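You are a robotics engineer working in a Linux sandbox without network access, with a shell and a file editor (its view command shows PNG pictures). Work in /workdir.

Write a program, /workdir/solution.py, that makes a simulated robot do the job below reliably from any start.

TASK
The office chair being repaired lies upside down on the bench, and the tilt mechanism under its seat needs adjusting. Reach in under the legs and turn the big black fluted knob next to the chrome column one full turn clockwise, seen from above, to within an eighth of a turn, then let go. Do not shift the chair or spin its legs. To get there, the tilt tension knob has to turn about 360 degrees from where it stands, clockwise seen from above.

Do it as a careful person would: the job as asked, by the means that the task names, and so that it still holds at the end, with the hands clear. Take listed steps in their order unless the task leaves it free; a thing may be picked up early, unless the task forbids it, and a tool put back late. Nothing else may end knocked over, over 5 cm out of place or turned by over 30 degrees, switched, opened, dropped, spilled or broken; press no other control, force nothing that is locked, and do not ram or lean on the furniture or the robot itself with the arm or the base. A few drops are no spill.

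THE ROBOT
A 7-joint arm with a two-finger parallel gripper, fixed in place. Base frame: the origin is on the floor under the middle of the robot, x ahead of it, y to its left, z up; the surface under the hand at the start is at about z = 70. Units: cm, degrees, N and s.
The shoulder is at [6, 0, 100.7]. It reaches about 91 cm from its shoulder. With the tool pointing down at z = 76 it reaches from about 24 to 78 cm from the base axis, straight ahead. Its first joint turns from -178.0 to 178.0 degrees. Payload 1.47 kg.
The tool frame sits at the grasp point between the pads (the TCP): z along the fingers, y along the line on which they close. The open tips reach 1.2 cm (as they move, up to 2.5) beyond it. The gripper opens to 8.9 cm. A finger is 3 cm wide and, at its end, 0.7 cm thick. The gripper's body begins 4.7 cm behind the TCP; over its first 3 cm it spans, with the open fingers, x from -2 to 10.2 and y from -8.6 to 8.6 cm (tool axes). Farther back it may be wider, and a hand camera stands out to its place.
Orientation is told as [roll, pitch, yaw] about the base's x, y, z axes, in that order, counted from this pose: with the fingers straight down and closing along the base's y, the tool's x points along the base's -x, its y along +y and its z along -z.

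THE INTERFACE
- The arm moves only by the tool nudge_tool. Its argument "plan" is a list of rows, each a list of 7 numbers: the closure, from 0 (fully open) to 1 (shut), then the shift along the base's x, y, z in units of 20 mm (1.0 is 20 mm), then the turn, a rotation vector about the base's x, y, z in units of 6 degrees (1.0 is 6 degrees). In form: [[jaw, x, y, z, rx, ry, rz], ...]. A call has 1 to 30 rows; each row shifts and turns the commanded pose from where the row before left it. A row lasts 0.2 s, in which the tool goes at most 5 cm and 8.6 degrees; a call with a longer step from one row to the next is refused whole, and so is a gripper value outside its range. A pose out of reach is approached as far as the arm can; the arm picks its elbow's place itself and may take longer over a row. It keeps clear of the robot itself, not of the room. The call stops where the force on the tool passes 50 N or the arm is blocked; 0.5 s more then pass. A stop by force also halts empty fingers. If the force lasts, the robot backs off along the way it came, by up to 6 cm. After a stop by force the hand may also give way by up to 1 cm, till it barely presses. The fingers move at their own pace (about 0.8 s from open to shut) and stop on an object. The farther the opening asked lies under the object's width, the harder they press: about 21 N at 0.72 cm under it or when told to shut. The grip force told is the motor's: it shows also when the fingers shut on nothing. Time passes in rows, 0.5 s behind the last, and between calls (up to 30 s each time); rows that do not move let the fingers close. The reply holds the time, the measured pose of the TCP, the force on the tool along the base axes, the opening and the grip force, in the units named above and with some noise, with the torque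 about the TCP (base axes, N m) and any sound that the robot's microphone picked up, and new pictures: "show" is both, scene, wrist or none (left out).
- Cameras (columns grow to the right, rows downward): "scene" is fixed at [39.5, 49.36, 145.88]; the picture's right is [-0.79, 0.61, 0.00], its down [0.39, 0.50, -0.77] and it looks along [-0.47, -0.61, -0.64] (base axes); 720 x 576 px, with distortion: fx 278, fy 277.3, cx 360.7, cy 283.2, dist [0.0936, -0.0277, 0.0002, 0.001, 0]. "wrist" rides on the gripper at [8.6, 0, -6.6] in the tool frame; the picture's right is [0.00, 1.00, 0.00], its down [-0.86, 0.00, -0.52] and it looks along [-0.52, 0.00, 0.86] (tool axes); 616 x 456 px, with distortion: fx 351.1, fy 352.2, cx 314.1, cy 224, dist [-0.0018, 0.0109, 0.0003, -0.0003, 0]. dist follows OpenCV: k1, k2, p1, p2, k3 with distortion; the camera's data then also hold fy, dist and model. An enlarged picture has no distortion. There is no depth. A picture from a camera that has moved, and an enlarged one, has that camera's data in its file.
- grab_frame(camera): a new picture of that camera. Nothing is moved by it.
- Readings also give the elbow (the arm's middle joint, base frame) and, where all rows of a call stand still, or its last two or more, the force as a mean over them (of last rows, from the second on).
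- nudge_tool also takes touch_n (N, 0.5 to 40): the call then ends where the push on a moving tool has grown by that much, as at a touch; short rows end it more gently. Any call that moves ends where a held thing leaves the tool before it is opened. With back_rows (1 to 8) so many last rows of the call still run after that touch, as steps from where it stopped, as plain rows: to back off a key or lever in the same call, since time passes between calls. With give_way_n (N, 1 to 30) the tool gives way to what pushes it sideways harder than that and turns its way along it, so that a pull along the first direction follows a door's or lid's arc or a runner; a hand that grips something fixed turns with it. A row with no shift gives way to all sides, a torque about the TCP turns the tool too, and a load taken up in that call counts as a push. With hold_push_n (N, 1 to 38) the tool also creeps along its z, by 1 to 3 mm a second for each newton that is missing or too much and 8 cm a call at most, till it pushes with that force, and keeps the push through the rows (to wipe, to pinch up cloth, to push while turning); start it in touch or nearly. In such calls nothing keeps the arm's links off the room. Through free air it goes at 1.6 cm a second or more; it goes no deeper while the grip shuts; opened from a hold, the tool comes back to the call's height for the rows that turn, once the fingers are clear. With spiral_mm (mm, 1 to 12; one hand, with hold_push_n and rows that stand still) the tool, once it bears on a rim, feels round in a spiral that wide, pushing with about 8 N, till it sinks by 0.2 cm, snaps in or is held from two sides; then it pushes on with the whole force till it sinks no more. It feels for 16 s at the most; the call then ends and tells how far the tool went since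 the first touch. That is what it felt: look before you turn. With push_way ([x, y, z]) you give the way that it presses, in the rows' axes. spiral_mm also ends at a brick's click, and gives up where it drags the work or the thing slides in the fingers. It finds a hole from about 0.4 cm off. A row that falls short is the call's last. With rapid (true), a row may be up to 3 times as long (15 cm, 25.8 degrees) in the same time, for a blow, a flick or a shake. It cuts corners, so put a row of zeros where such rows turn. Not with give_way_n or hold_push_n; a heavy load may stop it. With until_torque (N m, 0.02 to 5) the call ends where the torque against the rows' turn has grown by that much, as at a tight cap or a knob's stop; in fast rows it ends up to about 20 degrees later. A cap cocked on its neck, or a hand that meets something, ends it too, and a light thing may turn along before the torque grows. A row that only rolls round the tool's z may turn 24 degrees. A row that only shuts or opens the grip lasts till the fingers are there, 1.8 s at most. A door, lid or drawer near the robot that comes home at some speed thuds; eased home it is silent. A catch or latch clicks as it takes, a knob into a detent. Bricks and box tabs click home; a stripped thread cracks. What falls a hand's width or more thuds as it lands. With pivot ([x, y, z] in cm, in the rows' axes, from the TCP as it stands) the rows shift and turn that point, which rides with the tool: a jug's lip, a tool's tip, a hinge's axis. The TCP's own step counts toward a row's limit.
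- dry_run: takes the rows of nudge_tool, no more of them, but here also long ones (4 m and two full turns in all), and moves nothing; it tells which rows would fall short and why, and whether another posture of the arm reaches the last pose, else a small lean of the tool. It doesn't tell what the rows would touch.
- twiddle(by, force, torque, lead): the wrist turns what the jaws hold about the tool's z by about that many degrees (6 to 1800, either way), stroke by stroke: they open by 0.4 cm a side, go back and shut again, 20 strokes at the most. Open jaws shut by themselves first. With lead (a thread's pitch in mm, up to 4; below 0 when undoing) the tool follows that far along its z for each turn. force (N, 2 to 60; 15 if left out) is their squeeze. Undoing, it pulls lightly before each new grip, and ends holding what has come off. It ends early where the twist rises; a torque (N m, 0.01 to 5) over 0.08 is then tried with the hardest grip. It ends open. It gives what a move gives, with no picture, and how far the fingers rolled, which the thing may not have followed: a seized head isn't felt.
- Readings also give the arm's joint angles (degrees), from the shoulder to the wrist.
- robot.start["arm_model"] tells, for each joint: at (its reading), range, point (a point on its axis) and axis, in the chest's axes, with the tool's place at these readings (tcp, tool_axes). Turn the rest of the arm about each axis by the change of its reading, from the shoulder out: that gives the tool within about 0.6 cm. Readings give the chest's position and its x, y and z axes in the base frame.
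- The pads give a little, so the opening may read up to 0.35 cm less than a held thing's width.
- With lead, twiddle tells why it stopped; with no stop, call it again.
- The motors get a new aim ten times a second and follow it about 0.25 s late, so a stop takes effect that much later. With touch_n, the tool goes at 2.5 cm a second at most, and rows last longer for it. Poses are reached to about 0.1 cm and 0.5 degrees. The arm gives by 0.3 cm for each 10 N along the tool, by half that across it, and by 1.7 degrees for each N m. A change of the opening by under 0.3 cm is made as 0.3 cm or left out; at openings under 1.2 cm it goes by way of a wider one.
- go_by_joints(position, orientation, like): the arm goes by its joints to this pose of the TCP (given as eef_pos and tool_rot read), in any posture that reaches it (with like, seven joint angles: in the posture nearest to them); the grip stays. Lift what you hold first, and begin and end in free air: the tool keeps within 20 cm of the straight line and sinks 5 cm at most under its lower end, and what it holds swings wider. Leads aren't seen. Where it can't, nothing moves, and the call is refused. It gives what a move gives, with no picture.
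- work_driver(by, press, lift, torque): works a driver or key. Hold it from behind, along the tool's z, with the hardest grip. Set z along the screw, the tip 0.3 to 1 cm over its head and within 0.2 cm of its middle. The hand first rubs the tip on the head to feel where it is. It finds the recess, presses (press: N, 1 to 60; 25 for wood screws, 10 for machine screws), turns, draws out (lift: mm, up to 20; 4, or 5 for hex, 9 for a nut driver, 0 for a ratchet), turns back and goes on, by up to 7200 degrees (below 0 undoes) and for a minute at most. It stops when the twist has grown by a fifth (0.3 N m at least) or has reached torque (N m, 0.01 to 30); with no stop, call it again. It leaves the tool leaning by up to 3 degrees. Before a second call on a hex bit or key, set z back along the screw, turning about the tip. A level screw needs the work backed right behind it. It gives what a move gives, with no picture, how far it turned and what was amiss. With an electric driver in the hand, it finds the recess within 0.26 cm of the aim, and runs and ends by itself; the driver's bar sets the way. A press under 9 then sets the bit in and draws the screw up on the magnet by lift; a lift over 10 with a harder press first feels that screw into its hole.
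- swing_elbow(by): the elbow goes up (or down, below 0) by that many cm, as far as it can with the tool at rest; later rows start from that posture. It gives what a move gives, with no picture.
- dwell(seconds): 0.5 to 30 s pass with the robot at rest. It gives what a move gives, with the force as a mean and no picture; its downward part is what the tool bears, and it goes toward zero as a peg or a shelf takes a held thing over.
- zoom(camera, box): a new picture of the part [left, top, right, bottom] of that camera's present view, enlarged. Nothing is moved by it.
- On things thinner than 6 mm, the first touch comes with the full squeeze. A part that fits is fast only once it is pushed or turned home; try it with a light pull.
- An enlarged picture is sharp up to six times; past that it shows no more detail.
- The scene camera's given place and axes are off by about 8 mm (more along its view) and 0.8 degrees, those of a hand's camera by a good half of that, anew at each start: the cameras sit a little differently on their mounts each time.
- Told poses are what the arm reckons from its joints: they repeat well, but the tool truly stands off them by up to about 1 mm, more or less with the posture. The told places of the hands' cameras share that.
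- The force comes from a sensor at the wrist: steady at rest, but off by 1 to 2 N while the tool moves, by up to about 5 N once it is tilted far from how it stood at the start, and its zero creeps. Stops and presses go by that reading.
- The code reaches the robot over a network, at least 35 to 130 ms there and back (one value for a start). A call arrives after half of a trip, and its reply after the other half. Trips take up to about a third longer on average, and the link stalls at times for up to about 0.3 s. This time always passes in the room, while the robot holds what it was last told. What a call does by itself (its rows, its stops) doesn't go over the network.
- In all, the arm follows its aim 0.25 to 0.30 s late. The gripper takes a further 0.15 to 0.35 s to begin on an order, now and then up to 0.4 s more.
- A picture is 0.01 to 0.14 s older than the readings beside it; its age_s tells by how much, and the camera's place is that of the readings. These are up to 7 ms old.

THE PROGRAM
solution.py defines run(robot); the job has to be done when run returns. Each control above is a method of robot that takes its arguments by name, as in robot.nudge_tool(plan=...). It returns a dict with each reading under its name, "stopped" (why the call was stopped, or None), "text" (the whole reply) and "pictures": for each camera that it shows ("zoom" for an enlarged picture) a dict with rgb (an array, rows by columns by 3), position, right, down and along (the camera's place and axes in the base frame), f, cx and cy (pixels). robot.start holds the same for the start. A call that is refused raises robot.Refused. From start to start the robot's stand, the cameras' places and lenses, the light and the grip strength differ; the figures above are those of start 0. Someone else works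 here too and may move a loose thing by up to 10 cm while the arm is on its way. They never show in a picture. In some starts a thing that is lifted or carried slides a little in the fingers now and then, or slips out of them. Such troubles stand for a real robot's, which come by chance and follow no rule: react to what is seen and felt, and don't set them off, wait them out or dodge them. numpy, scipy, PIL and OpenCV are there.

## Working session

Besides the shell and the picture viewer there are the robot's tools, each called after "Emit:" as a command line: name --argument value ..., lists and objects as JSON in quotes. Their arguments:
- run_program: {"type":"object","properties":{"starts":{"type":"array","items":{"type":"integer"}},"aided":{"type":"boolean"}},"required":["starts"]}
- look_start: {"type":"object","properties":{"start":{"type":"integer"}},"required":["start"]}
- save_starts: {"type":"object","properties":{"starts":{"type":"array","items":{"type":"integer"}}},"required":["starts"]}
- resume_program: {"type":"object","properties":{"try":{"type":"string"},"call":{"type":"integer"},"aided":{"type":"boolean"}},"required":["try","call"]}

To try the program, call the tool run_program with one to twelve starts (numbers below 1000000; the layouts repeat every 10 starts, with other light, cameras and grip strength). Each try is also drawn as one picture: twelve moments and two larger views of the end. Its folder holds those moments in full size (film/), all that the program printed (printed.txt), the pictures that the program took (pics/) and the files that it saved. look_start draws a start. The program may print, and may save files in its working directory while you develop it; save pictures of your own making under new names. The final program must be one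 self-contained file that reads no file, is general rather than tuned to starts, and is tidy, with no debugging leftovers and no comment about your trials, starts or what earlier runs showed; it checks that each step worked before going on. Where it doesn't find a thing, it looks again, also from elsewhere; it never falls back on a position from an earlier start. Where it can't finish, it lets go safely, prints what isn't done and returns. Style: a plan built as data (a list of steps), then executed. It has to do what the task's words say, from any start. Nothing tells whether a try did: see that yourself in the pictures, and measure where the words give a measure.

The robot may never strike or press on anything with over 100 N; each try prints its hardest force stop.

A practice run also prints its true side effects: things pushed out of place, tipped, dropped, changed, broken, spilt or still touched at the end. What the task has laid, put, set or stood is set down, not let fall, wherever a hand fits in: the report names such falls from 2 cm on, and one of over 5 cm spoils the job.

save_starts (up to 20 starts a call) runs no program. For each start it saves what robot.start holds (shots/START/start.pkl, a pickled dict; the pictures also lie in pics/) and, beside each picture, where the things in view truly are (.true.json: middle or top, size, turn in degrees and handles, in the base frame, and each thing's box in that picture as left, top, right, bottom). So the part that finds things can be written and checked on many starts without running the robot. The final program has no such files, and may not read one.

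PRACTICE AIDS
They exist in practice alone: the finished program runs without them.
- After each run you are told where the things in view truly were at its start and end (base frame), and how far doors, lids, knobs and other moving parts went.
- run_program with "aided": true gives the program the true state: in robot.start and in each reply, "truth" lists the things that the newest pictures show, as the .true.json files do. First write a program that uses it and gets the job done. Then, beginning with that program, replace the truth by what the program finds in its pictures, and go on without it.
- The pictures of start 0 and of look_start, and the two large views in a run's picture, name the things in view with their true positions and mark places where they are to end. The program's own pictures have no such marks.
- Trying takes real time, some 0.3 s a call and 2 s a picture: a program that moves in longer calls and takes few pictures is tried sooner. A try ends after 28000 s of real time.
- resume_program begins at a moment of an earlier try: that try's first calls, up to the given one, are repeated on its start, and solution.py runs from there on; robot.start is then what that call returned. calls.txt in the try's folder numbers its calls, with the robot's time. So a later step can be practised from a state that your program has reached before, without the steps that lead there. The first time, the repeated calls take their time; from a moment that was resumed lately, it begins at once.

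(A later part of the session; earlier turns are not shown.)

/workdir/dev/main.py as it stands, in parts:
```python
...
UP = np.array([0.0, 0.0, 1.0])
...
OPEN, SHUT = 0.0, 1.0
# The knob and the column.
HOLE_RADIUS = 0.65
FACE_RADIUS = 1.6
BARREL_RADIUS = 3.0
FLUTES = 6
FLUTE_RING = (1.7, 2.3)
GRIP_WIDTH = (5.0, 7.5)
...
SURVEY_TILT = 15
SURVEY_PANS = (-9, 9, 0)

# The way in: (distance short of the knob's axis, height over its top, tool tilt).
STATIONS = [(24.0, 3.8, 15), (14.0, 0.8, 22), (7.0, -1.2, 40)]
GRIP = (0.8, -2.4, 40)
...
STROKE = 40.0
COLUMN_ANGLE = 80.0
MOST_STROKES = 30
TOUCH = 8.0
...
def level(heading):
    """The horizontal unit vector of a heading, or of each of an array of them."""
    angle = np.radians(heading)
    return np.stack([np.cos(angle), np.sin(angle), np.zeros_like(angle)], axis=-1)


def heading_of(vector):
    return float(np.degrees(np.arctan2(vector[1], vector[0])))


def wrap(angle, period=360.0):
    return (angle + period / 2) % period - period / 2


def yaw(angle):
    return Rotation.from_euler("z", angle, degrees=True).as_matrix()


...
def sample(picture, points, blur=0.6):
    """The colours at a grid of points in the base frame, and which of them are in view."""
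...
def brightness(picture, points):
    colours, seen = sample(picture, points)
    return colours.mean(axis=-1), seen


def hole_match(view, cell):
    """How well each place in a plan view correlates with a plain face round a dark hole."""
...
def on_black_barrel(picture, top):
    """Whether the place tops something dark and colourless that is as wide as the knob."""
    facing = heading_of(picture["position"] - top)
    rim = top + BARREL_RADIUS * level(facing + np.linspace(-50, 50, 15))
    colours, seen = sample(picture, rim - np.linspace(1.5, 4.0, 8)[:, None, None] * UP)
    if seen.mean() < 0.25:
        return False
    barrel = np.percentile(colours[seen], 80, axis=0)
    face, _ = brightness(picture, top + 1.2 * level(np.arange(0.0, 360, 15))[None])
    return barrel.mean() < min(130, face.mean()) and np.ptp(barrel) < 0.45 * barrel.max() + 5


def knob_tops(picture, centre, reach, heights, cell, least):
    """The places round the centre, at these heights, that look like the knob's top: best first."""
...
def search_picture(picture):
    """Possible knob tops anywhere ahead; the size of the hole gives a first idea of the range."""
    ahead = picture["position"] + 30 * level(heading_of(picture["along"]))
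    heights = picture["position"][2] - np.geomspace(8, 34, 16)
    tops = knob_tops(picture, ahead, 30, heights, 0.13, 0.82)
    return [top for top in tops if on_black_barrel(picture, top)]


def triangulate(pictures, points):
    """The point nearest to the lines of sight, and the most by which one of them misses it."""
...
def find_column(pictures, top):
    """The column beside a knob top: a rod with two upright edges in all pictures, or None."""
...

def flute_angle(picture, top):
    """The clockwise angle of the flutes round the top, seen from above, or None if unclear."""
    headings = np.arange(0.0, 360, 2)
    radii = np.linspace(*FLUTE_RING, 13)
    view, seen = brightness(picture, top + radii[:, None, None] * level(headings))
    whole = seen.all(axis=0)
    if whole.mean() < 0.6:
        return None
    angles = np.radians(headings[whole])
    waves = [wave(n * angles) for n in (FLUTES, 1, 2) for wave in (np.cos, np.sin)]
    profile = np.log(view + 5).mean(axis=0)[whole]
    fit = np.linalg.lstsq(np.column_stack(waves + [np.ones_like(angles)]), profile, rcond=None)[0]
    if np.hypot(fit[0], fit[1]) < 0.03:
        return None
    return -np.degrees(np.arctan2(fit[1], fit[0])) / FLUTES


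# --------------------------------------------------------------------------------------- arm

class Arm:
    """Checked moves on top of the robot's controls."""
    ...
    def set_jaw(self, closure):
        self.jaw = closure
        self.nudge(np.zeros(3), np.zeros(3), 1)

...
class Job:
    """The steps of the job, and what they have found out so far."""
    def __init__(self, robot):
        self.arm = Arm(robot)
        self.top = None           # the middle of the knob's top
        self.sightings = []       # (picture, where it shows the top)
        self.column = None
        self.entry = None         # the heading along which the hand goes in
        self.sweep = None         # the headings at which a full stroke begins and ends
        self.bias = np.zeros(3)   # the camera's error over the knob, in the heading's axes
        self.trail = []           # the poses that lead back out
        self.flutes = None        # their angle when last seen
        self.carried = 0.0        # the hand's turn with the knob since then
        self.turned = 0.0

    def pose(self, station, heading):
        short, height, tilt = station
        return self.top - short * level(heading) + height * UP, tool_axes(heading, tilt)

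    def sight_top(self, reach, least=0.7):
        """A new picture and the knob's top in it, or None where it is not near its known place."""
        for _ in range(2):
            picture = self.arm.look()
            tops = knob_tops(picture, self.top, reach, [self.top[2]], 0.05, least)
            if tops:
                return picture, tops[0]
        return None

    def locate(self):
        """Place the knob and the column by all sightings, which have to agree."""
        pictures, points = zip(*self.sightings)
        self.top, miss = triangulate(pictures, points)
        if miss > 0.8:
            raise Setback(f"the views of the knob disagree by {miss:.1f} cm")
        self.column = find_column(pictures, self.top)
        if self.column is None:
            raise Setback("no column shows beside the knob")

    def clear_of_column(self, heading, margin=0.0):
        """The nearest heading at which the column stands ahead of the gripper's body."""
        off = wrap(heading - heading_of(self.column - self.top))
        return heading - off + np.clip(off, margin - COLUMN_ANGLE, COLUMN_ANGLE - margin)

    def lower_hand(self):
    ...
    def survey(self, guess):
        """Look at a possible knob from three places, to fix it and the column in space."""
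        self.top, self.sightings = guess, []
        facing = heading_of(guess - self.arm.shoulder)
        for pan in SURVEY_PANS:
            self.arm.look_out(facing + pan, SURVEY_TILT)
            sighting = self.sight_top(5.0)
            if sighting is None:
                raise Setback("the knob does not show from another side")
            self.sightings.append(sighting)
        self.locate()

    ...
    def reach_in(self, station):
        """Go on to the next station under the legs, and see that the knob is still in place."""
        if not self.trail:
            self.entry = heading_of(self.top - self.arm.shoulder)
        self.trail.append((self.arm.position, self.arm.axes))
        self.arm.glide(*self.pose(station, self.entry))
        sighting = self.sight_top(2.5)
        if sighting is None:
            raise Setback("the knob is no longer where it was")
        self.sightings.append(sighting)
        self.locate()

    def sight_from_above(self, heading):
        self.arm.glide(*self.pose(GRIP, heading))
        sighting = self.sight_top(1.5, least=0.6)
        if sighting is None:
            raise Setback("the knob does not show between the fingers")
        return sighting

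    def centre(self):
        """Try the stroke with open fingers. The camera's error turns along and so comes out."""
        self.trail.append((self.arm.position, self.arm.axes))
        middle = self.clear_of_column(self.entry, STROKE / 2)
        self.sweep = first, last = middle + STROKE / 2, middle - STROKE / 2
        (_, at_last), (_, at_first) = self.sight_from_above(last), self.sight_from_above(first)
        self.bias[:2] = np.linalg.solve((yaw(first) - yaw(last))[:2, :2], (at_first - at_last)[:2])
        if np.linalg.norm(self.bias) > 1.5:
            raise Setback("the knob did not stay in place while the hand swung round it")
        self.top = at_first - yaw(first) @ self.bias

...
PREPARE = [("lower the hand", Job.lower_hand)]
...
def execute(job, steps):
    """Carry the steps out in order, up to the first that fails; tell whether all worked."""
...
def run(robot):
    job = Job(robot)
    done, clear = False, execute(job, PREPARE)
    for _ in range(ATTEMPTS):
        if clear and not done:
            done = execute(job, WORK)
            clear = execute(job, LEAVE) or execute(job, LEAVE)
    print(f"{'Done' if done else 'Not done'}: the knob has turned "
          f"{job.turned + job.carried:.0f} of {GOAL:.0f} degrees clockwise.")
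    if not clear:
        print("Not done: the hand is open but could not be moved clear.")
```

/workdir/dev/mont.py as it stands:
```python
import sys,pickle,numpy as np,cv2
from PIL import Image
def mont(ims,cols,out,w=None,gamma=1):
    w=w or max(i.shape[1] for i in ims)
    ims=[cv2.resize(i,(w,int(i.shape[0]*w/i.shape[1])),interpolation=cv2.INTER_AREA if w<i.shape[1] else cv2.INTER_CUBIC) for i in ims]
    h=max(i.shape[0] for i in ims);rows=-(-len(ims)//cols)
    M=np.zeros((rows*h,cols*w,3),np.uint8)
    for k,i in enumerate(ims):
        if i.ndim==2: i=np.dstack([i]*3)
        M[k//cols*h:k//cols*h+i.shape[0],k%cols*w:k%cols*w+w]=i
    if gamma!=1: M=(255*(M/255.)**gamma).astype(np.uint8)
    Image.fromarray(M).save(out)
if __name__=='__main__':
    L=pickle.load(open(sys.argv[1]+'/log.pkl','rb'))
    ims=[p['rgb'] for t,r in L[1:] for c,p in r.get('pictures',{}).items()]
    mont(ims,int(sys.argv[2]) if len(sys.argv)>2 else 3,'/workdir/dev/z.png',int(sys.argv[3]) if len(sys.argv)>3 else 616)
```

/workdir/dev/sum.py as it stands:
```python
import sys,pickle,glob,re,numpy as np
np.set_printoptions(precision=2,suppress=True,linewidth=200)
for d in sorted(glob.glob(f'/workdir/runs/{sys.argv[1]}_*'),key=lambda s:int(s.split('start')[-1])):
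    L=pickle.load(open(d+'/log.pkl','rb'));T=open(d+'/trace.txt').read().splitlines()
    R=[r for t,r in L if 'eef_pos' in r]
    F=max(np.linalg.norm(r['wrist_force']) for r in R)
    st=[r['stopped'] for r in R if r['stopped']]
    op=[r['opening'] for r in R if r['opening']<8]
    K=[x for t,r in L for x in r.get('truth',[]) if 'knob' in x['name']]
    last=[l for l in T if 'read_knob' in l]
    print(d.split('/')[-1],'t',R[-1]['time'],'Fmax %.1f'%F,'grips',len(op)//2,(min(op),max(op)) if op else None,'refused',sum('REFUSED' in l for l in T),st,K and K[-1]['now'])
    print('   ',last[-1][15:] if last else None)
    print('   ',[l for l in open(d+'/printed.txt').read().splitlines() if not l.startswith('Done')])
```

```bash
cd /workdir/dev; cat > t17.py <<'E'
import pickle,glob,re
from main import *
from mont import mont
np.set_printoptions(precision=2,suppress=True,linewidth=200)
def views(d):
    L=pickle.load(open(d+'/log.pkl','rb'))
    K=[np.array(x['centre']) for t,r in L for x in r.get('truth',[]) if 'knob' in x['name']][0]
    P=[r['pictures']['wrist'] for t,r in L[1:] if 'wrist' in r.get('pictures',{})]
    i=[j for j,p in enumerate(P) if np.linalg.norm((p['position']-K)[:2])<2][0]
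    V=P[i-6:i+3]
    top=K+[0,0,3.3]
    pts=[knob_tops(p,top,4,[top[2]],.05,.6)[0] for p in V]
    C=np.array([54.7,-73.7]) if K[1]<-30 else K[:2]+[2.3,-8.2]
    return V,pts,K,C,P[:i-6]
if __name__=='__main__':
    D={d.split('/')[-1]:views(d) for d in sorted(glob.glob('../runs/00[67]_*'))}
    pickle.dump(D,open('views.pkl','wb'))
    mont([p['rgb'] for k in ('007_start5','007_start6') for p in D[k][0]],6,'z.png',330)
    for k,(V,pts,K,C,_) in D.items():
        print(k,[ (triangulate(V[:n],pts[:n])[0]-K).round(1) for n in (3,6,7)],[(find_column(V[:n],triangulate(V[:n],pts[:n])[0])[:2]-C).round(1) for n in (3,5,6,7)])
E
python3 t17.py
```

```text
006_start0 [array([ 0.5, -0.4,  2.9]), array([ 0.1, -0. ,  3.1]), array([ 0.2, -0.2,  3. ])] [array([ 0.3, -0.2]), array([ 0.1, -0.1]), array([ 0.1, -0. ]), array([ 0.2, -0.2])]
006_start1 [array([-1.5, -0.7,  4.4]), array([-0.2, -0.6,  3.8]), array([-0.4, -0.6,  3.9])] [array([-1. , -0.7]), array([-0.9, -0.7]), array([-0.3, -0.8]), array([-0.3, -0.8])]
006_start2 [array([-0.6, -0.3,  4.1]), array([-0.1, -0.3,  3.9]), array([-0.1, -0.3,  3.9])] [array([-0.7, -0.3]), array([ 0.5, -0.5]), array([ 0.2, -0.5]), array([-0.2, -0.3])]
007_start13 [array([ 0.7, -1.1,  2.6]), array([ 0.1, -0.4,  3. ]), array([ 0.1, -0.6,  2.9])] [array([ 0.7, -1.3]), array([ 0.2, -0.6]), array([ 0.1, -0.4]), array([ 0.1, -0.6])]
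007_start14 [array([ 0.9, -0.1,  2.7]), array([ 0.2, -0.1,  3.1]), array([ 0.3, -0.1,  3. ])] [array([ 1.2, -0.3]), array([ 1.1, -0.3]), array([ 0.3, -0.1]), array([ 0.2, -0.1])]
007_start17 [array([-0.1,  0. ,  3.1]), array([-0.1,  0.1,  3.1]), array([-0.1,  0.1,  3.1])] [array([0.2, 0. ]), array([-0.,  0.]), array([-0.2,  0.1]), array([-0.2,  0.1])]
007_start18 [array([0.4, 0.1, 4. ]), array([0.1, 0.2, 4.1]), array([0.3, 0.2, 4. ])] [array([0.3, 0.1]), array([ 1., -0.]), array([ 1., -0.]), array([0.6, 0. ])]
007_start2 [array([-0.9, -0.3,  4.3]), array([-0.2, -0.3,  3.9]), array([-0.1, -0.3,  3.9])] [array([-1.2, -0.1]), array([ 0.3, -0.5]), array([-0.1, -0.3]), array([-0.2, -0.3])]
007_start3 [array([ 0.7, -0.1,  2.8]), array([0.1, 0.5, 3.1]), array([0.2, 0.3, 3. ])] [array([ 0.7, -0.3]), array([0.3, 0.6]), array([0.1, 0.7]), array([0.2, 0.7])]
007_start4 [array([1.2, 0.6, 2.2]), array([0.3, 0.4, 2.7]), array([0.4, 0.4, 2.7])] [array([1.9, 0.4]), array([1.9, 0.3]), array([1.2, 0.4]), array([1.3, 0.4])]
007_start5 [array([ 1.7, -0.1,  1.8]), array([ 0.1, -0.2,  2.6]), array([ 0.3, -0.2,  2.5])] [array([ 2.6, -0.5]), array([ 2. , -0.4]), array([ 2. , -0.4]), array([ 2.2, -0.4])]
007_start6 [array([-1.1,  2.4,  4.5]), array([0.3, 0.4, 3.5]), array([0. , 0.7, 3.7])] [array([-0.7,  2.2]), array([-0.6,  2. ]), array([-0.5,  1.6]), array([-0.2,  0.7])]
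007_start7 [array([1.1, 0.1, 3.4]), array([0.3, 0. , 3.7]), array([0.5, 0. , 3.6])] [array([ 1.4, -0.1]), array([0.6, 0. ]), array([0.4, 0. ]), array([0.6, 0. ])]
007_start8 [array([0.9, 0.2, 2.2]), array([-0.1,  0.2,  2.7]), array([0. , 0.2, 2.6])] [array([ 1.2, -0. ]), array([0.9, 0. ]), array([1., 0.]), array([0.1, 0.2])]
007_start9 [array([0.4, 0.5, 2.9]), array([-0.5,  0.5,  3.3]), array([-0.3,  0.5,  3.2])] [array([0.9, 0.3]), array([0.3, 0.5]), array([-0. ,  0.5]), array([-0.2,  0.5])]
```

View /workdir/dev/z.png

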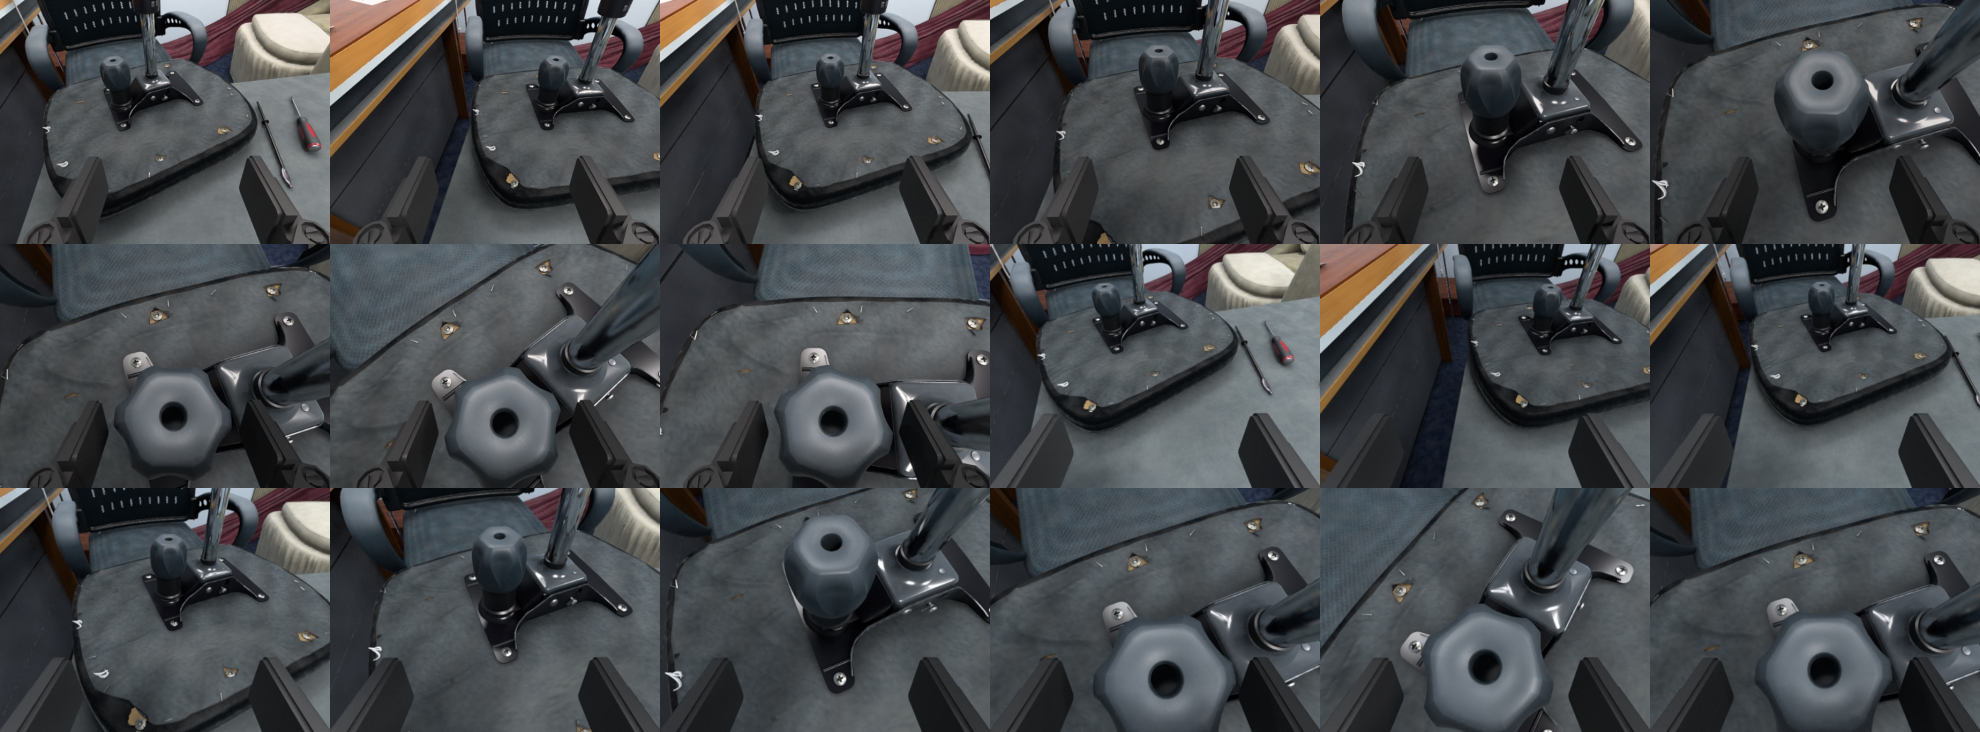

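```bash
cd /workdir/dev; python3 - <<'E'
s=open('main.py').read()
old=s[s.index('def flute_angle'):s.index('# --------------------------------------------------------------------------------------- arm')]
new='''def flute_angle(picture, top):
    """The clockwise angle of the flutes, seen from above, or None where they are unclear.

    Going outward from the plain face, the first rings that ripple six times are its fluted rim.
    """
    headings = np.arange(0.0, 360, 2)
    radii = np.arange(*RIM_RADIUS, 0.05)
    view, seen = brightness(picture, top + radii[:, None, None] * level(headings))
    waves = np.column_stack([wave(n * np.radians(headings))
                             for n in (FLUTES, 2, 1, 0) for wave in (np.cos, np.sin)])
    ripples = np.array([
        complex(*np.linalg.lstsq(waves[shown], np.log(ring[shown] + 5), rcond=None)[0][:2])
        for ring, shown in zip(view, seen) if shown.mean() > 0.55])
    if np.abs(ripples).max(initial=0) < 0.05:
        return None
    rim = np.argmax(np.abs(ripples) > 0.3 * np.abs(ripples).max())
    return -np.angle(ripples[rim:rim + 4].sum(), deg=True) / FLUTES


'''
s=s.replace(old,new).replace('FLUTE_RING = (1.7, 2.3)','RIM_RADIUS = (1.5, 2.9)')
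open('main.py','w').write(s)
E
cat > t18.py <<'E'
import pickle
from main import *
np.set_printoptions(precision=1,suppress=True,linewidth=200)
D=pickle.load(open('tops.pkl','rb'))
for k,v in D.items():
    print(k,np.array([wrap(flute_angle(p,top)-now-(18 if top[1]<-30 else 33),60) for p,top,now in v]))
D=pickle.load(open('views.pkl','rb'))
def miss(V,p): return round(triangulate(V,p)[1],2)
for k,(V,pts,K,C,_) in D.items():
    tb=heading_of(C-K[:2]);o=[]
    for a,b in ((0,7),(2,6),(3,6),(4,6),(3,7),(4,7),(5,7)):
        T=triangulate(V[a:b],pts[a:b])[0];c=find_column(V[a:b],T)
        o.append(wrap(heading_of(c-T)-tb) if c is not None else np.nan)
    print(k,np.array(o),'z',np.array([triangulate(V[a:b],pts[a:b])[0][2] for a,b in ((0,7),(3,7),(4,7),(3,6))]),'miss',[float(miss(V[:n],pts[:n])) for n in (3,4,5,6,7)])
E
python3 t18.py
```

```text
006_start0 [ 0.2  0.7 -0.1 -0.3 -0.4 -0.5 -0.2 -0.2 -0.6 -0.4 -0.3 -0.6 -0.3 -0.1]
006_start1 [ 0.1  0.2 -0.2  0.   0.1  0.1  0.6 -0.   0.1  0.5  0.1 -0.4  0.2]
006_start2 [ 0.2  1.1 -0.7 -0.7  0.4 -0.9 -0.7  0.5 -0.7 -0.8 -0.4 -0.2 -0.1 -0.3 -1.3 -0.7]
007_start13 [-0.1  1.  -0.2 -0.9 -0.2 -1.1 -0.9 -0.1 -1.  -0.9 -0.4 -1.4 -0.8]
007_start14 [ 0.2  1.9 -0.   0.1  0.7  0.2  0.5  0.7 -0.   0.5  0.2  0.   0.1]
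007_start17 [-0.   0.7 -0.2 -0.2  0.1 -0.7  0.  -0.1 -0.8 -0.2 -0.2 -0.6  0.  -0.1]
007_start18 [ 0.8  1.5  0.6 -0.  -0.3  0.4  0.2 -0.1 -0.2  0.2 -0.3  0.3 -0.   0.5]
007_start2 [ 0.1  0.8 -0.6 -0.6 -0.1 -0.9 -0.5  0.3 -0.8 -0.4  0.1 -1.  -0.8]
007_start3 [-0.1  0.1 -0.4 -0.3 -0.4 -0.6 -0.4 -0.2 -0.9 -0.6 -0.2 -1.1 -0.5]
007_start4 [-0.6  0.   0.2  0.1 -1.1  0.1 -0.3 -1.1  0.2 -0.3 -1.   0.1 -1.  -0.1]
007_start5 [-0.2 -1.1  0.9  0.7 -0.6 -0.5  0.9 -1.  -0.8  0.7 -0.8 -0.3  0.6]
007_start6 [ 0.4 -0.1 -0.   0.4 -0.2 -0.  -0.8 -1.1  0.1 -0.  -1.   0.3  0.3 -0.2 -0.8 -0.9  0.4]
007_start7 [-0.6  0.6  0.2 -0.7 -0.  -0.2 -0.4  0.1 -0.3 -0.5 -0.2 -0.6 -0.5 -0.9]
007_start8 [ 1.1  1.1  0.9  0.9 -0.9  0.9  0.3 -0.5  1.1 -0.1 -0.6  0.6 -0.1  0.4]
007_start9 [ 0.   0.4  0.  -0.1 -0.2 -0.7 -0.2 -0.4 -0.7 -0.1 -0.1 -0.4 -0.1]
006_start0 [-0.  -0.   2.4  2.4 -0.   0.7 -0. ] z [89.4 89.4 89.3 89.5] miss [0.03, 0.05, 0.09, 0.12, 0.13]
006_start1 [ 0.3 -2.3 -3.6 -2.6 -1.  -1.   0.3] z [90.3 90.4 90.5 90. ] miss [0.06, 0.07, 0.17, 0.24, 0.24]
006_start2 [-0.6  6.6 -2.  -1.  -0.6 -0.6 -0.6] z [90.3 90.2 90.2 90.1] miss [0.07, 0.08, 0.08, 0.13, 0.15]
007_start13 [-0.  -0.7  1.8  2.4 -0.7 -0.   0.7] z [89.3 89.4 89.3 89.5] miss [0.07, 0.12, 0.16, 0.24, 0.26]
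007_start14 [-0.6  0.6  0.6  0.6 -0.6  0.3 -1. ] z [89.4 89.3 89.2 89.5] miss [0.11, 0.12, 0.16, 0.2, 0.2]
007_start17 [-0.6 -0.6 -0.6 -0.6 -0.6 -0.6  0.3] z [89.5 89.5 89.5 89.5] miss [0.03, 0.02, 0.03, 0.04, 0.04]
007_start18 [ 1.5  4.   4.7  1.5  1.5 -0.6 -0.6] z [90.4 90.2 90.1 90.3] miss [0.05, 0.11, 0.16, 0.16, 0.18]
007_start2 [-0.6 -0.6  1.5 -1.  -0.6 -0.6 -0.6] z [90.3 90.2 90.2 90.1] miss [0.07, 0.08, 0.12, 0.19, 0.22]
007_start3 [-1.4  1.2  1.2  1.8 -0.  -0.   0.7] z [89.4 89.3 89.2 89.4] miss [0.02, 0.15, 0.18, 0.24, 0.25]
007_start4 [ 5.6 -0.3 -0.3  1.  -0.3 -0.3  0.3] z [89.1 89.1 89.1 89.3] miss [0.03, 0.08, 0.13, 0.24, 0.26]
007_start5 [10.9  1.4  6.9  2.3  1.   0.6  0.3] z [88.9 88.8 88.6 89.1] miss [0.05, 0.09, 0.23, 0.36, 0.35]
007_start6 [-1.2 -6.4 -5.6 -3.  -0.   0.7  1.3] z [90.1 90.2 90.4 89.7] miss [0.03, 0.17, 0.32, 0.48, 0.47]
007_start7 [ 0.6  1.9  4.   0.6  0.6  0.3 -0.6] z [90.  90.  89.9 90.1] miss [0.02, 0.05, 0.15, 0.15, 0.14]
007_start8 [ 0.6  6.4  8.2  0.6 -0.6 -0.6 -0.6] z [89.  89.  88.9 89.1] miss [0.13, 0.14, 0.19, 0.27, 0.27]
007_start9 [ 0.6  1.   1.   0.6 -0.3 -0.3 -0.6] z [89.6 89.4 89.3 89.6] miss [0.01, 0.09, 0.21, 0.18, 0.17]
```

```bash
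cd /workdir/dev; python3 - <<'E'
s=open('main.py').read()
def rep(a,b):
    global s
    assert s.count(a)==1,a
    s=s.replace(a,b)
rep('''        """Place the knob and the column by all sightings, which have to agree."""
        pictures, points = zip(*self.sightings)''','''        """Place the knob and the column by the latest sightings, which have to agree."""
        pictures, points = zip(*self.sightings[-4:])''')
rep("if miss > 0.8:","if miss > 1.0:")
rep('''        self.entry = None         # the heading along which the hand goes in
''','')
rep('''    def clear_of_column(self, heading, margin=0.0):
        """The nearest heading at which the column stands ahead of the gripper's body."""
        off = wrap(heading - heading_of(self.column - self.top))
        return heading - off + np.clip(off, margin - COLUMN_ANGLE, COLUMN_ANGLE - margin)
''','''    def free_heading(self, limit):
        """Straight on from the shoulder, as far as the column stays within the limit ahead."""
        straight = heading_of(self.top - self.arm.shoulder)
        off = wrap(straight - heading_of(self.column - self.top))
        return straight - off + np.clip(off, -limit, limit)
''')
rep('''        if not self.trail:
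            self.entry = heading_of(self.top - self.arm.shoulder)
''','')
rep("self.pose(station, self.entry)","self.pose(station, self.free_heading(COLUMN_ANGLE_ENTERING))")
rep("self.clear_of_column(self.entry, STROKE / 2)","self.free_heading(COLUMN_ANGLE_TURNING - STROKE / 2)")
rep("COLUMN_ANGLE = 80.0\n","COLUMN_ANGLE_ENTERING = 90.0\nCOLUMN_ANGLE_TURNING = 80.0\n")
rep("done, clear = False, execute(job, PREPARE)","done, clear = False, execute(job, PREPARE) or execute(job, PREPARE)")
open('main.py','w').write(s)
E
cat > t19.py <<'E'
import pickle
from main import *
import main
np.set_printoptions(precision=2,suppress=True,linewidth=200)
D=pickle.load(open('views.pkl','rb'))
def score(p,top,cell=.13):
    steps=np.arange(-3,3,cell);x,y=np.meshgrid(top[0]+steps,top[1]+steps)
    v,_=brightness(p,np.dstack([x,y,np.full_like(x,top[2])]));n=int(1.7/cell)
    return hole_match(v,cell)[n:-n,n:-n].max()
def stats(picture,top):
    facing = heading_of(picture["position"] - top)
    rim = top + BARREL_RADIUS * level(facing + np.linspace(-50, 50, 15))
    colours, seen = sample(picture, rim - np.linspace(1.5, 4.0, 8)[:, None, None] * UP)
    barrel = np.percentile(colours[seen], 80, axis=0)
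    face, _ = brightness(picture, top + 1.2 * level(np.arange(0.0, 360, 15))[None])
    return np.array([barrel.mean(),face.mean(),np.ptp(barrel)/barrel.max()])
for k,(V,pts,K,C,pans) in D.items():
    o=[]
    for p in pans:
        c=search_picture(p);o.append([round(float(np.linalg.norm(x-K-[0,0,3.3])),1) for x in c[:1]])
    print(k,o,'far',round(score(pans[-1],c[0]),2),stats(pans[-1],c[0]),'near',np.array([score(p,t,.05) for p,t in zip(V,pts)]))
E
python3 t19.py
```

```text
006_start0 [[], [], [1.3]] far 0.94 [ 41.81 144.65   0.33] near [0.94 0.95 0.95 0.96 0.96 0.96 0.9  0.93 0.9 ]
006_start1 [[0.4]] far 0.95 [ 56.97 140.98   0.3 ] near [0.95 0.96 0.95 0.96 0.95 0.93 0.94 0.95 0.95]
006_start2 [[0.8]] far 0.96 [ 59.4  144.15   0.25] near [0.95 0.96 0.96 0.96 0.96 0.95 0.92 0.96 0.92]
007_start13 [[3.9]] far 0.95 [ 50.36 117.33   0.22] near [0.95 0.95 0.95 0.95 0.95 0.96 0.87 0.91 0.85]
007_start14 [[], [0.7]] far 0.94 [ 41.45 125.35   0.31] near [0.94 0.95 0.95 0.95 0.95 0.95 0.87 0.93 0.87]
007_start17 [[], [1.1]] far 0.94 [ 52.06 143.31   0.17] near [0.95 0.95 0.95 0.95 0.96 0.96 0.91 0.95 0.91]
007_start18 [[1.4]] far 0.94 [ 46.76 116.37   0.27] near [0.95 0.95 0.95 0.96 0.95 0.95 0.93 0.96 0.92]
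007_start2 [[0.8]] far 0.96 [ 59.39 144.17   0.25] near [0.95 0.97 0.95 0.96 0.96 0.95 0.92 0.96 0.93]
007_start3 [[], [], [2.0]] far 0.93 [ 44.23 147.49   0.27] near [0.95 0.95 0.94 0.95 0.95 0.96 0.91 0.92 0.88]
007_start4 [[], [2.9]] far 0.94 [ 49.12 128.67   0.24] near [0.95 0.96 0.96 0.94 0.94 0.95 0.85 0.91 0.84]
007_start5 [[3.1]] far 0.95 [ 47.29 127.61   0.24] near [0.95 0.94 0.95 0.94 0.92 0.93 0.8  0.82 0.78]
007_start6 [[], [], [5.3]] far 0.92 [ 42.05 123.31   0.3 ] near [0.94 0.95 0.95 0.95 0.96 0.94 0.92 0.94 0.93]
007_start7 [[], [4.8]] far 0.93 [ 51.56 123.6    0.25] near [0.93 0.95 0.94 0.95 0.96 0.96 0.91 0.94 0.91]
007_start8 [[2.2]] far 0.96 [ 47.32 127.16   0.18] near [0.94 0.94 0.94 0.94 0.93 0.94 0.83 0.89 0.82]
007_start9 [[], [1.1]] far 0.94 [ 40.04 128.59   0.3 ] near [0.94 0.95 0.94 0.95 0.95 0.96 0.91 0.93 0.9 ]
```

```bash
cd /workdir/dev; sed -i 's/^HOLE_RADIUS = 0.65/HOLE_RADIUS = 0.6/; s/return barrel.mean() < min(130, face.mean()) and np.ptp(barrel) < 0.45 \* barrel.max() + 5/return barrel.mean() < min(130, 0.8 * face.mean()) and np.ptp(barrel) < 0.6 * barrel.max()/' main.py; python3 t19.py
```

```text
006_start0 [[], [], [1.3]] far 0.96 [ 41.81 144.65   0.33] near [0.95 0.96 0.95 0.97 0.96 0.96 0.92 0.94 0.91]
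006_start1 [[4.1]] far 0.94 [ 53.72 141.96   0.31] near [0.94 0.95 0.94 0.94 0.92 0.89 0.91 0.92 0.92]
006_start2 [[3.6]] far 0.95 [ 56.38 144.08   0.27] near [0.94 0.95 0.94 0.95 0.94 0.92 0.91 0.94 0.91]
007_start13 [[1.2]] far 0.95 [ 45.88 117.18   0.22] near [0.95 0.95 0.96 0.96 0.95 0.96 0.89 0.92 0.87]
007_start14 [[], [0.7]] far 0.94 [ 41.45 125.35   0.31] near [0.95 0.96 0.95 0.96 0.96 0.95 0.9  0.94 0.89]
007_start17 [[], [1.0]] far 0.94 [ 52.81 143.06   0.16] near [0.94 0.95 0.95 0.95 0.96 0.95 0.92 0.96 0.92]
007_start18 [[3.0]] far 0.94 [ 43.94 116.62   0.3 ] near [0.94 0.95 0.94 0.95 0.94 0.93 0.92 0.95 0.91]
007_start2 [[3.6]] far 0.95 [ 56.38 144.09   0.27] near [0.94 0.95 0.94 0.94 0.93 0.92 0.91 0.94 0.91]
007_start3 [[], [], [2.0]] far 0.95 [ 44.23 147.49   0.27] near [0.95 0.95 0.95 0.96 0.96 0.96 0.93 0.94 0.91]
007_start4 [[], [1.4]] far 0.95 [ 45.72 128.51   0.26] near [0.96 0.97 0.96 0.96 0.95 0.96 0.88 0.93 0.87]
007_start5 [[1.5]] far 0.95 [ 43.03 127.81   0.26] near [0.95 0.96 0.96 0.96 0.95 0.95 0.84 0.85 0.82]
007_start6 [[], [], [5.3]] far 0.94 [ 42.05 123.31   0.3 ] near [0.94 0.95 0.94 0.95 0.94 0.9  0.88 0.9  0.89]
007_start7 [[], [3.5]] far 0.94 [ 44.05 125.73   0.28] near [0.93 0.94 0.94 0.94 0.95 0.94 0.92 0.94 0.91]
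007_start8 [[2.2]] far 0.96 [ 47.32 127.16   0.18] near [0.95 0.95 0.95 0.96 0.95 0.95 0.87 0.93 0.86]
007_start9 [[], [4.8]] far 0.94 [ 37.45 129.86   0.33] near [0.95 0.95 0.94 0.96 0.96 0.95 0.92 0.94 0.92]
```

```bash
cd /workdir; python3 - <<'E'
s=open('dev/main.py').read()
def rep(a,b):
    global s
    assert s.count(a)==1,a
    s=s.replace(a,b)
rep("def sight_top(self, reach, least=0.7):","def sight_top(self, reach):")
rep("[self.top[2]], 0.05, least)","[self.top[2]], 0.05, MATCH_NEAR)")
rep("self.sight_top(1.5, least=0.6)","self.sight_top(1.5)")
rep("self.sight_top(5.0)","self.sight_top(6.0)")
rep("heights, 0.13, 0.82)","heights, 0.13, MATCH_ANYWHERE)")
rep("SURVEY_PANS = (-9, 9, 0)\n","SURVEY_PANS = (-9, 9, 0)\nMATCH_ANYWHERE = 0.82\nMATCH_NEAR = 0.65\n")
open('dev/main.py','w').write(s)
E
cat > dev/blind.py <<'E'

ATTEMPTS = 1
_sp = search_picture
def search_picture(p):
    c = _sp(p)
    print('view', round(heading_of(p['along'])), round(float(np.degrees(np.arcsin(-p['along'][2])))), [x.round(0).tolist() for x in c[:1]], file=open('found.txt', 'a'))
    return []
E
cat dev/main.py dev/blind.py dev/wrap.py > solution.py
```

```text
(no output)
```

Emit:
run_program --starts '[10,11,12]' --aided true

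```text
start 10: the program ran to its end; ended at 85 s after 58 calls; force stops 0; side effects: none; picture: runs/008_start10/film.png
truly, at the start (base frame, cm): tilt tension knob middle [58.9, -66.3, 86.4], turned to 720.0 degrees (shut 0.0, open 2160.0); third castor wheel middle [41.0, -49.9, 124.5], turned to -0.0 degrees (shut 0.0, open 360.0)
truly, at the end (base frame, cm): tilt tension knob middle [58.9, -66.3, 86.4], turned to 720.0 degrees (shut 0.0, open 2160.0)
truly, parts that move: tilt tension knob turns from 0 (shut) to 2160 (open) degrees: 720 at the start, 720 to 720 on the way, 720 at the end; third castor wheel turns from 0 (shut) to 360 (open) degrees: -0 at the start, -0 to -0 on the way, -0 at the end; tool drawer slides from 0 (shut) to 330 (open) mm: 0 at the start, 0 to 0 on the way, 0 at the end; top tool cabinet drawer slides from 0 (shut) to 375 (open) mm: 0 at the start, 0 to 0 on the way, 0 at the end; second tool cabinet drawer slides from 0 (shut) to 375 (open) mm: 0 at the start, 0 to 0 on the way, 0 at the end; spare battery catch slides from 0 (shut) to 4 (open) mm: -0 at the start, -0 to -0 on the way, -0 at the end
Could not find the knob and the column: the knob is nowhere to be seen.
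Not done: the knob has turned 0 of 360 degrees clockwise.

start 11: the program ran to its end; ended at 87 s after 62 calls; force stops 0; side effects: none; picture: runs/008_start11/film.png
truly, at the start (base frame, cm): tilt tension knob middle [83.5, 4.7, 86.4], turned to 720.0 degrees (shut 0.0, open 2160.0); castor middle [59.2, 4.0, 122.9], turned -90.0 degrees; third castor wheel middle [59.2, 3.7, 124.5], turned to -0.0 degrees (shut 0.0, open 360.0)
truly, at the end (base frame, cm): tilt tension knob middle [83.5, 4.7, 86.4], turned to 720.0 degrees (shut 0.0, open 2160.0)
truly, parts that move: tilt tension knob turns from 0 (shut) to 2160 (open) degrees: 720 at the start, 720 to 720 on the way, 720 at the end; third castor wheel turns from 0 (shut) to 360 (open) degrees: -0 at the start, -0 to -0 on the way, -0 at the end; tool drawer slides from 0 (shut) to 330 (open) mm: 0 at the start, 0 to 0 on the way, 0 at the end; gas lift socket turns from 0 (shut) to 12 (open) degrees: -0 at the start, -0 to -0 on the way, -0 at the end; gas lift column slides from 0 (shut) to 100 (open) mm: 69.2 at the start, 69.2 to 69.2 on the way, 69.2 at the end; keeper tab washer turns from 0 (shut) to 180 (open) degrees: -0 at the start, -0 to -0 on the way, -0 at the end; lever keeper screw turns from 0 (shut) to 1080 (open) degrees: 0 at the start, 0 to 0 on the way, 0 at the end; five-star base turns from 0 (shut) to 360 (open) degrees: -0 at the start, -0 to -0 on the way, -0 at the end
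Could not find the knob and the column: the knob is nowhere to be seen.
Not done: the knob has turned 0 of 360 degrees clockwise.

start 12: the program ran to its end; ended at 86 s after 61 calls; force stops 0; side effects: none; picture: runs/008_start12/film.png
truly, at the start (base frame, cm): tilt tension knob middle [83.5, -0.3, 86.4], turned to 720.0 degrees (shut 0.0, open 2160.0); castor middle [59.2, -1.0, 122.9], turned -90.0 degrees; third castor wheel middle [59.2, -1.3, 124.5], turned to -0.0 degrees (shut 0.0, open 360.0)
truly, at the end (base frame, cm): tilt tension knob middle [83.5, -0.3, 86.4], turned to 720.0 degrees (shut 0.0, open 2160.0); mug middle [-5.0, 84.0, 100.7], turned -50.0 degrees
truly, parts that move: tilt tension knob turns from 0 (shut) to 2160 (open) degrees: 720 at the start, 720 to 720 on the way, 720 at the end; third castor wheel turns from 0 (shut) to 360 (open) degrees: -0 at the start, -0 to -0 on the way, -0 at the end; gas lift socket turns from 0 (shut) to 12 (open) degrees: -0 at the start, -0 to -0 on the way, -0 at the end; gas lift column slides from 0 (shut) to 100 (open) mm: 69.2 at the start, 69.2 to 69.2 on the way, 69.2 at the end; lever keeper screw turns from 0 (shut) to 1080 (open) degrees: 0 at the start, 0 to 0 on the way, 0 at the end; keeper tab washer turns from 0 (shut) to 180 (open) degrees: -0 at the start, -0 to -0 on the way, -0 at the end; five-star base turns from 0 (shut) to 360 (open) degrees: -0 at the start, -0 to -0 on the way, -0 at the end; tool drawer slides from 0 (shut) to 330 (open) mm: 0 at the start, 0 to 0 on the way, 0 at the end
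Could not find the knob and the column: the knob is nowhere to be seen.
Not done: the knob has turned 0 of 360 degrees clockwise.
```

```bash
cd /workdir; for s in 10 11 12; do echo $s; grep -v '\[\]' runs/008_start$s/found.txt; grep -c REFUSED runs/008_start$s/trace.txt; done; python3 dev/sum.py 008
cat > dev/faults.py <<'E'

_look = Arm.look
_n = [0]
def look(self):
    p = dict(_look(self))
    if JOB and len(JOB[0].trail) <= 2 and _n[0] == 0:
        p['position'] = p['position'] + yaw(heading_of(self.position - self.shoulder) * 0) @ np.array([-4., 3.5, 0])
    elif JOB: _n[0] = 1
    return p
Arm.look = look
JOB = []
_init = Job.__init__
def init(self, r): _init(self, r); JOB.append(self)
Job.__init__ = init
_swing = Arm.swing
_k = [0]
def swing(self, axis, angle):
    _k[0] += 1
    if _k[0] in (2, 3, 6):
        a = _swing(self, axis, angle * (0.4 if _k[0] != 3 else 0.01)); self.set_jaw(OPEN)
        return a + _swing(self, axis, angle - a)
    return _swing(self, axis, angle)
Arm.swing = swing
E
cat dev/main.py dev/faults.py dev/wrap.py > solution.py
```

```text
10
view -38 46 [[59.0, -65.0, 90.0]]
view -30 46 [[59.0, -65.0, 90.0]]
view -60 46 [[59.0, -66.0, 90.0]]
view -60 39 [[58.0, -65.0, 91.0]]
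view -30 39 [[58.0, -64.0, 91.0]]
view 0 39 [[87.0, -27.0, 101.0]]
0
11
view 19 46 [[83.0, 5.0, 90.0]]
view 0 46 [[83.0, 5.0, 90.0]]
view -15 56 [[84.0, 5.0, 89.0]]
view 0 39 [[81.0, 4.0, 91.0]]
0
12
view 19 46 [[83.0, -1.0, 90.0]]
view 0 46 [[80.0, -1.0, 92.0]]
view 15 56 [[85.0, -1.0, 89.0]]
view -15 56 [[81.0, -1.0, 91.0]]
view 0 39 [[82.0, -1.0, 91.0]]
0
008_start10 t 84.7 Fmax 1.7 grips 0 None refused 0 [] 720.0
    None
    ['Could not find the knob and the column: the knob is nowhere to be seen.', 'Not done: the knob has turned 0 of 360 degrees clockwise.']
008_start11 t 86.8 Fmax 4.2 grips 0 None refused 0 [] 720.0
    None
    ['Could not find the knob and the column: the knob is nowhere to be seen.', 'Not done: the knob has turned 0 of 360 degrees clockwise.']
008_start12 t 85.7 Fmax 1.8 grips 0 None refused 0 [] 720.0
    None
    ['Could not find the knob and the column: the knob is nowhere to be seen.', 'Not done: the knob has turned 0 of 360 degrees clockwise.']
```

Emit:
run_program --starts '[6,15,19]' --aided true

```text
start 6: the program ran to its end; ended at 222 s after 126 calls; force stops 0; side effects: none; picture: runs/009_start6/film.png
truly, at the start (base frame, cm): tilt tension knob middle [58.9, -66.3, 86.4], turned to 720.0 degrees (shut 0.0, open 2160.0); third castor wheel middle [41.0, -49.9, 124.5], turned to -0.0 degrees (shut 0.0, open 360.0); castor middle [41.2, -49.6, 122.9], turned -135.0 degrees
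truly, at the end (base frame, cm): tilt tension knob middle [58.9, -66.3, 86.4], turned to 1080.0 degrees (shut 0.0, open 2160.0); castor middle [41.2, -49.6, 122.9], turned -135.0 degrees; third castor wheel middle [41.0, -49.9, 124.5], turned to -0.0 degrees (shut 0.0, open 360.0); near left plate screw middle [53.2, -60.9, 76.7], turned -119.0 degrees; tool drawer middle [16.3, -42.6, 59.1], slid to 0.0 (shut 0.0, open 33.0)
truly, parts that move: tilt tension knob turns from 0 (shut) to 2160 (open) degrees: 720 at the start, 719.9 to 1080 on the way, 1080 at the end; third castor wheel turns from 0 (shut) to 360 (open) degrees: -0 at the start, -0 to -0 on the way, -0 at the end; tool drawer slides from 0 (shut) to 330 (open) mm: 0 at the start, 0 to 0 on the way, 0 at the end; gas lift socket turns from 0 (shut) to 12 (open) degrees: -0 at the start, -0 to -0 on the way, -0 at the end; lever keeper screw turns from 0 (shut) to 1080 (open) degrees: 0 at the start, 0 to 0 on the way, 0 at the end; keeper tab washer turns from 0 (shut) to 180 (open) degrees: -0 at the start, -0 to -0 on the way, -0 at the end; gas lift column slides from 0 (shut) to 100 (open) mm: 69.2 at the start, 69.2 to 69.4 on the way, 69.4 at the end; five-star base turns from 0 (shut) to 360 (open) degrees: -0 at the start, -0 to -0 on the way, -0 at the end
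Could not reach in under the legs: the knob is no longer where it was.
Done: the knob has turned 360 of 360 degrees clockwise.

start 15: the program ran to its end; ended at 210 s after 127 calls; force stops 0; side effects: none; picture: runs/009_start15/film.png
truly, at the start (base frame, cm): tilt tension knob middle [83.5, -0.3, 86.4], turned to 720.0 degrees (shut 0.0, open 2160.0); worn castor wheel middle [69.1, -32.7, 124.5], turned to -0.0 degrees (shut 0.0, open 360.0); gas lift column middle [85.8, -8.5, 109.0], slid to 6.92 (shut 0.0, open 10.0); five-star base middle [85.8, -8.5, 116.8], turned to -0.0 degrees (shut 0.0, open 360.0)
truly, at the end (base frame, cm): tilt tension knob middle [83.5, -0.3, 86.4], turned to 1079.6 degrees (shut 0.0, open 2160.0); castor middle [59.2, -1.0, 122.9], turned -90.0 degrees; third castor wheel middle [59.2, -1.3, 124.5], turned to -0.0 degrees (shut 0.0, open 360.0); near left plate screw middle [75.7, -0.4, 76.7], turned -75.0 degrees; gas lift column middle [85.8, -8.5, 109.0], slid to 6.94 (shut 0.0, open 10.0); gas lift socket middle [85.0, -5.7, 84.9], turned to -0.0 degrees (shut 0.0, open 12.0); lever keeper screw middle [81.6, -11.4, 79.2], turned to 0.0 degrees (shut 0.0, open 1080.0); keeper tab washer middle [81.9, -11.1, 78.9], turned to -0.0 degrees (shut 0.0, open 180.0); five-star base middle [85.8, -8.5, 116.8], turned to -0.0 degrees (shut 0.0, open 360.0); upturned chair seat middle [82.1, -7.1, 73.5], turned -75.0 degrees; tilt mechanism middle [85.7, -8.0, 79.3], turned -75.0 degrees; near right plate screw middle [81.0, -19.7, 76.7], turned -75.0 degrees; tool drawer middle [36.7, -13.6, 59.1], slid to 0.0 (shut 0.0, open 33.0)
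truly, parts that move: tilt tension knob turns from 0 (shut) to 2160 (open) degrees: 720 at the start, 720 to 1079.6 on the way, 1079.6 at the end; worn castor wheel turns from 0 (shut) to 360 (open) degrees: -0 at the start, -0 to -0 on the way, -0 at the end; gas lift column slides from 0 (shut) to 100 (open) mm: 69.2 at the start, 69.2 to 69.4 on the way, 69.4 at the end; five-star base turns from 0 (shut) to 360 (open) degrees: -0 at the start, -0 to -0 on the way, -0 at the end; tool drawer slides from 0 (shut) to 330 (open) mm: 0 at the start, 0 to 0 on the way, 0 at the end; lever keeper screw turns from 0 (shut) to 1080 (open) degrees: 0 at the start, 0 to 0 on the way, 0 at the end; keeper tab washer turns from 0 (shut) to 180 (open) degrees: -0 at the start, -0 to -0 on the way, -0 at the end; gas lift socket turns from 0 (shut) to 12 (open) degrees: -0 at the start, -0 to -0 on the way, -0 at the end
Could not reach in under the legs: the knob is no longer where it was.
Done: the knob has turned 359 of 360 degrees clockwise.

start 19: the program ran to its end; ended at 215 s after 124 calls; force stops 0; side effects: none; picture: runs/009_start19/film.png
truly, at the start (base frame, cm): tilt tension knob middle [83.5, 4.7, 86.4], turned to 720.0 degrees (shut 0.0, open 2160.0); castor middle [59.2, 4.0, 122.9], turned -90.0 degrees; third castor wheel middle [59.2, 3.7, 124.5], turned to -0.0 degrees (shut 0.0, open 360.0)
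truly, at the end (base frame, cm): tilt tension knob middle [83.5, 4.7, 86.4], turned to 1079.9 degrees (shut 0.0, open 2160.0); castor middle [59.2, 4.0, 122.9], turned -90.0 degrees; third castor wheel middle [59.2, 3.7, 124.5], turned to -0.0 degrees (shut 0.0, open 360.0); near left plate screw middle [75.7, 4.6, 76.7], turned -74.0 degrees; gas lift column middle [85.8, -3.5, 109.0], slid to 6.94 (shut 0.0, open 10.0); gas lift socket middle [85.0, -0.7, 84.9], turned to -0.0 degrees (shut 0.0, open 12.0); lever keeper screw middle [81.6, -6.4, 79.2], turned to 0.0 degrees (shut 0.0, open 1080.0); keeper tab washer middle [81.9, -6.1, 78.9], turned to -0.0 degrees (shut 0.0, open 180.0); five-star base middle [85.8, -3.5, 116.8], turned to -0.0 degrees (shut 0.0, open 360.0); upturned chair seat middle [82.1, -2.1, 73.5], turned -74.0 degrees; tilt mechanism middle [85.7, -3.0, 79.3], turned -74.0 degrees; near right plate screw middle [81.0, -14.7, 76.7], turned -74.0 degrees; worn castor middle [69.1, -27.4, 122.9], turned -90.0 degrees; tool drawer middle [36.7, -8.6, 59.1], slid to 0.0 (shut 0.0, open 33.0); worn castor wheel middle [69.1, -27.7, 124.5], turned to -0.0 degrees (shut 0.0, open 360.0)
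truly, parts that move: tilt tension knob turns from 0 (shut) to 2160 (open) degrees: 720 at the start, 719.9 to 1079.9 on the way, 1079.9 at the end; third castor wheel turns from 0 (shut) to 360 (open) degrees: -0 at the start, -0 to -0 on the way, -0 at the end; tool drawer slides from 0 (shut) to 330 (open) mm: 0 at the start, 0 to 0 on the way, 0 at the end; gas lift column slides from 0 (shut) to 100 (open) mm: 69.2 at the start, 69.2 to 69.4 on the way, 69.4 at the end; gas lift socket turns from 0 (shut) to 12 (open) degrees: -0 at the start, -0 to -0 on the way, -0 at the end; five-star base turns from 0 (shut) to 360 (open) degrees: -0 at the start, -0 to -0 on the way, -0 at the end; worn castor wheel turns from 0 (shut) to 360 (open) degrees: -0 at the start, -0 to -0 on the way, -0 at the end; lever keeper screw turns from 0 (shut) to 1080 (open) degrees: 0 at the start, 0 to 0 on the way, 0 at the end
Could not reach in under the legs: the knob is no longer where it was.
Done: the knob has turned 360 of 360 degrees clockwise.
```

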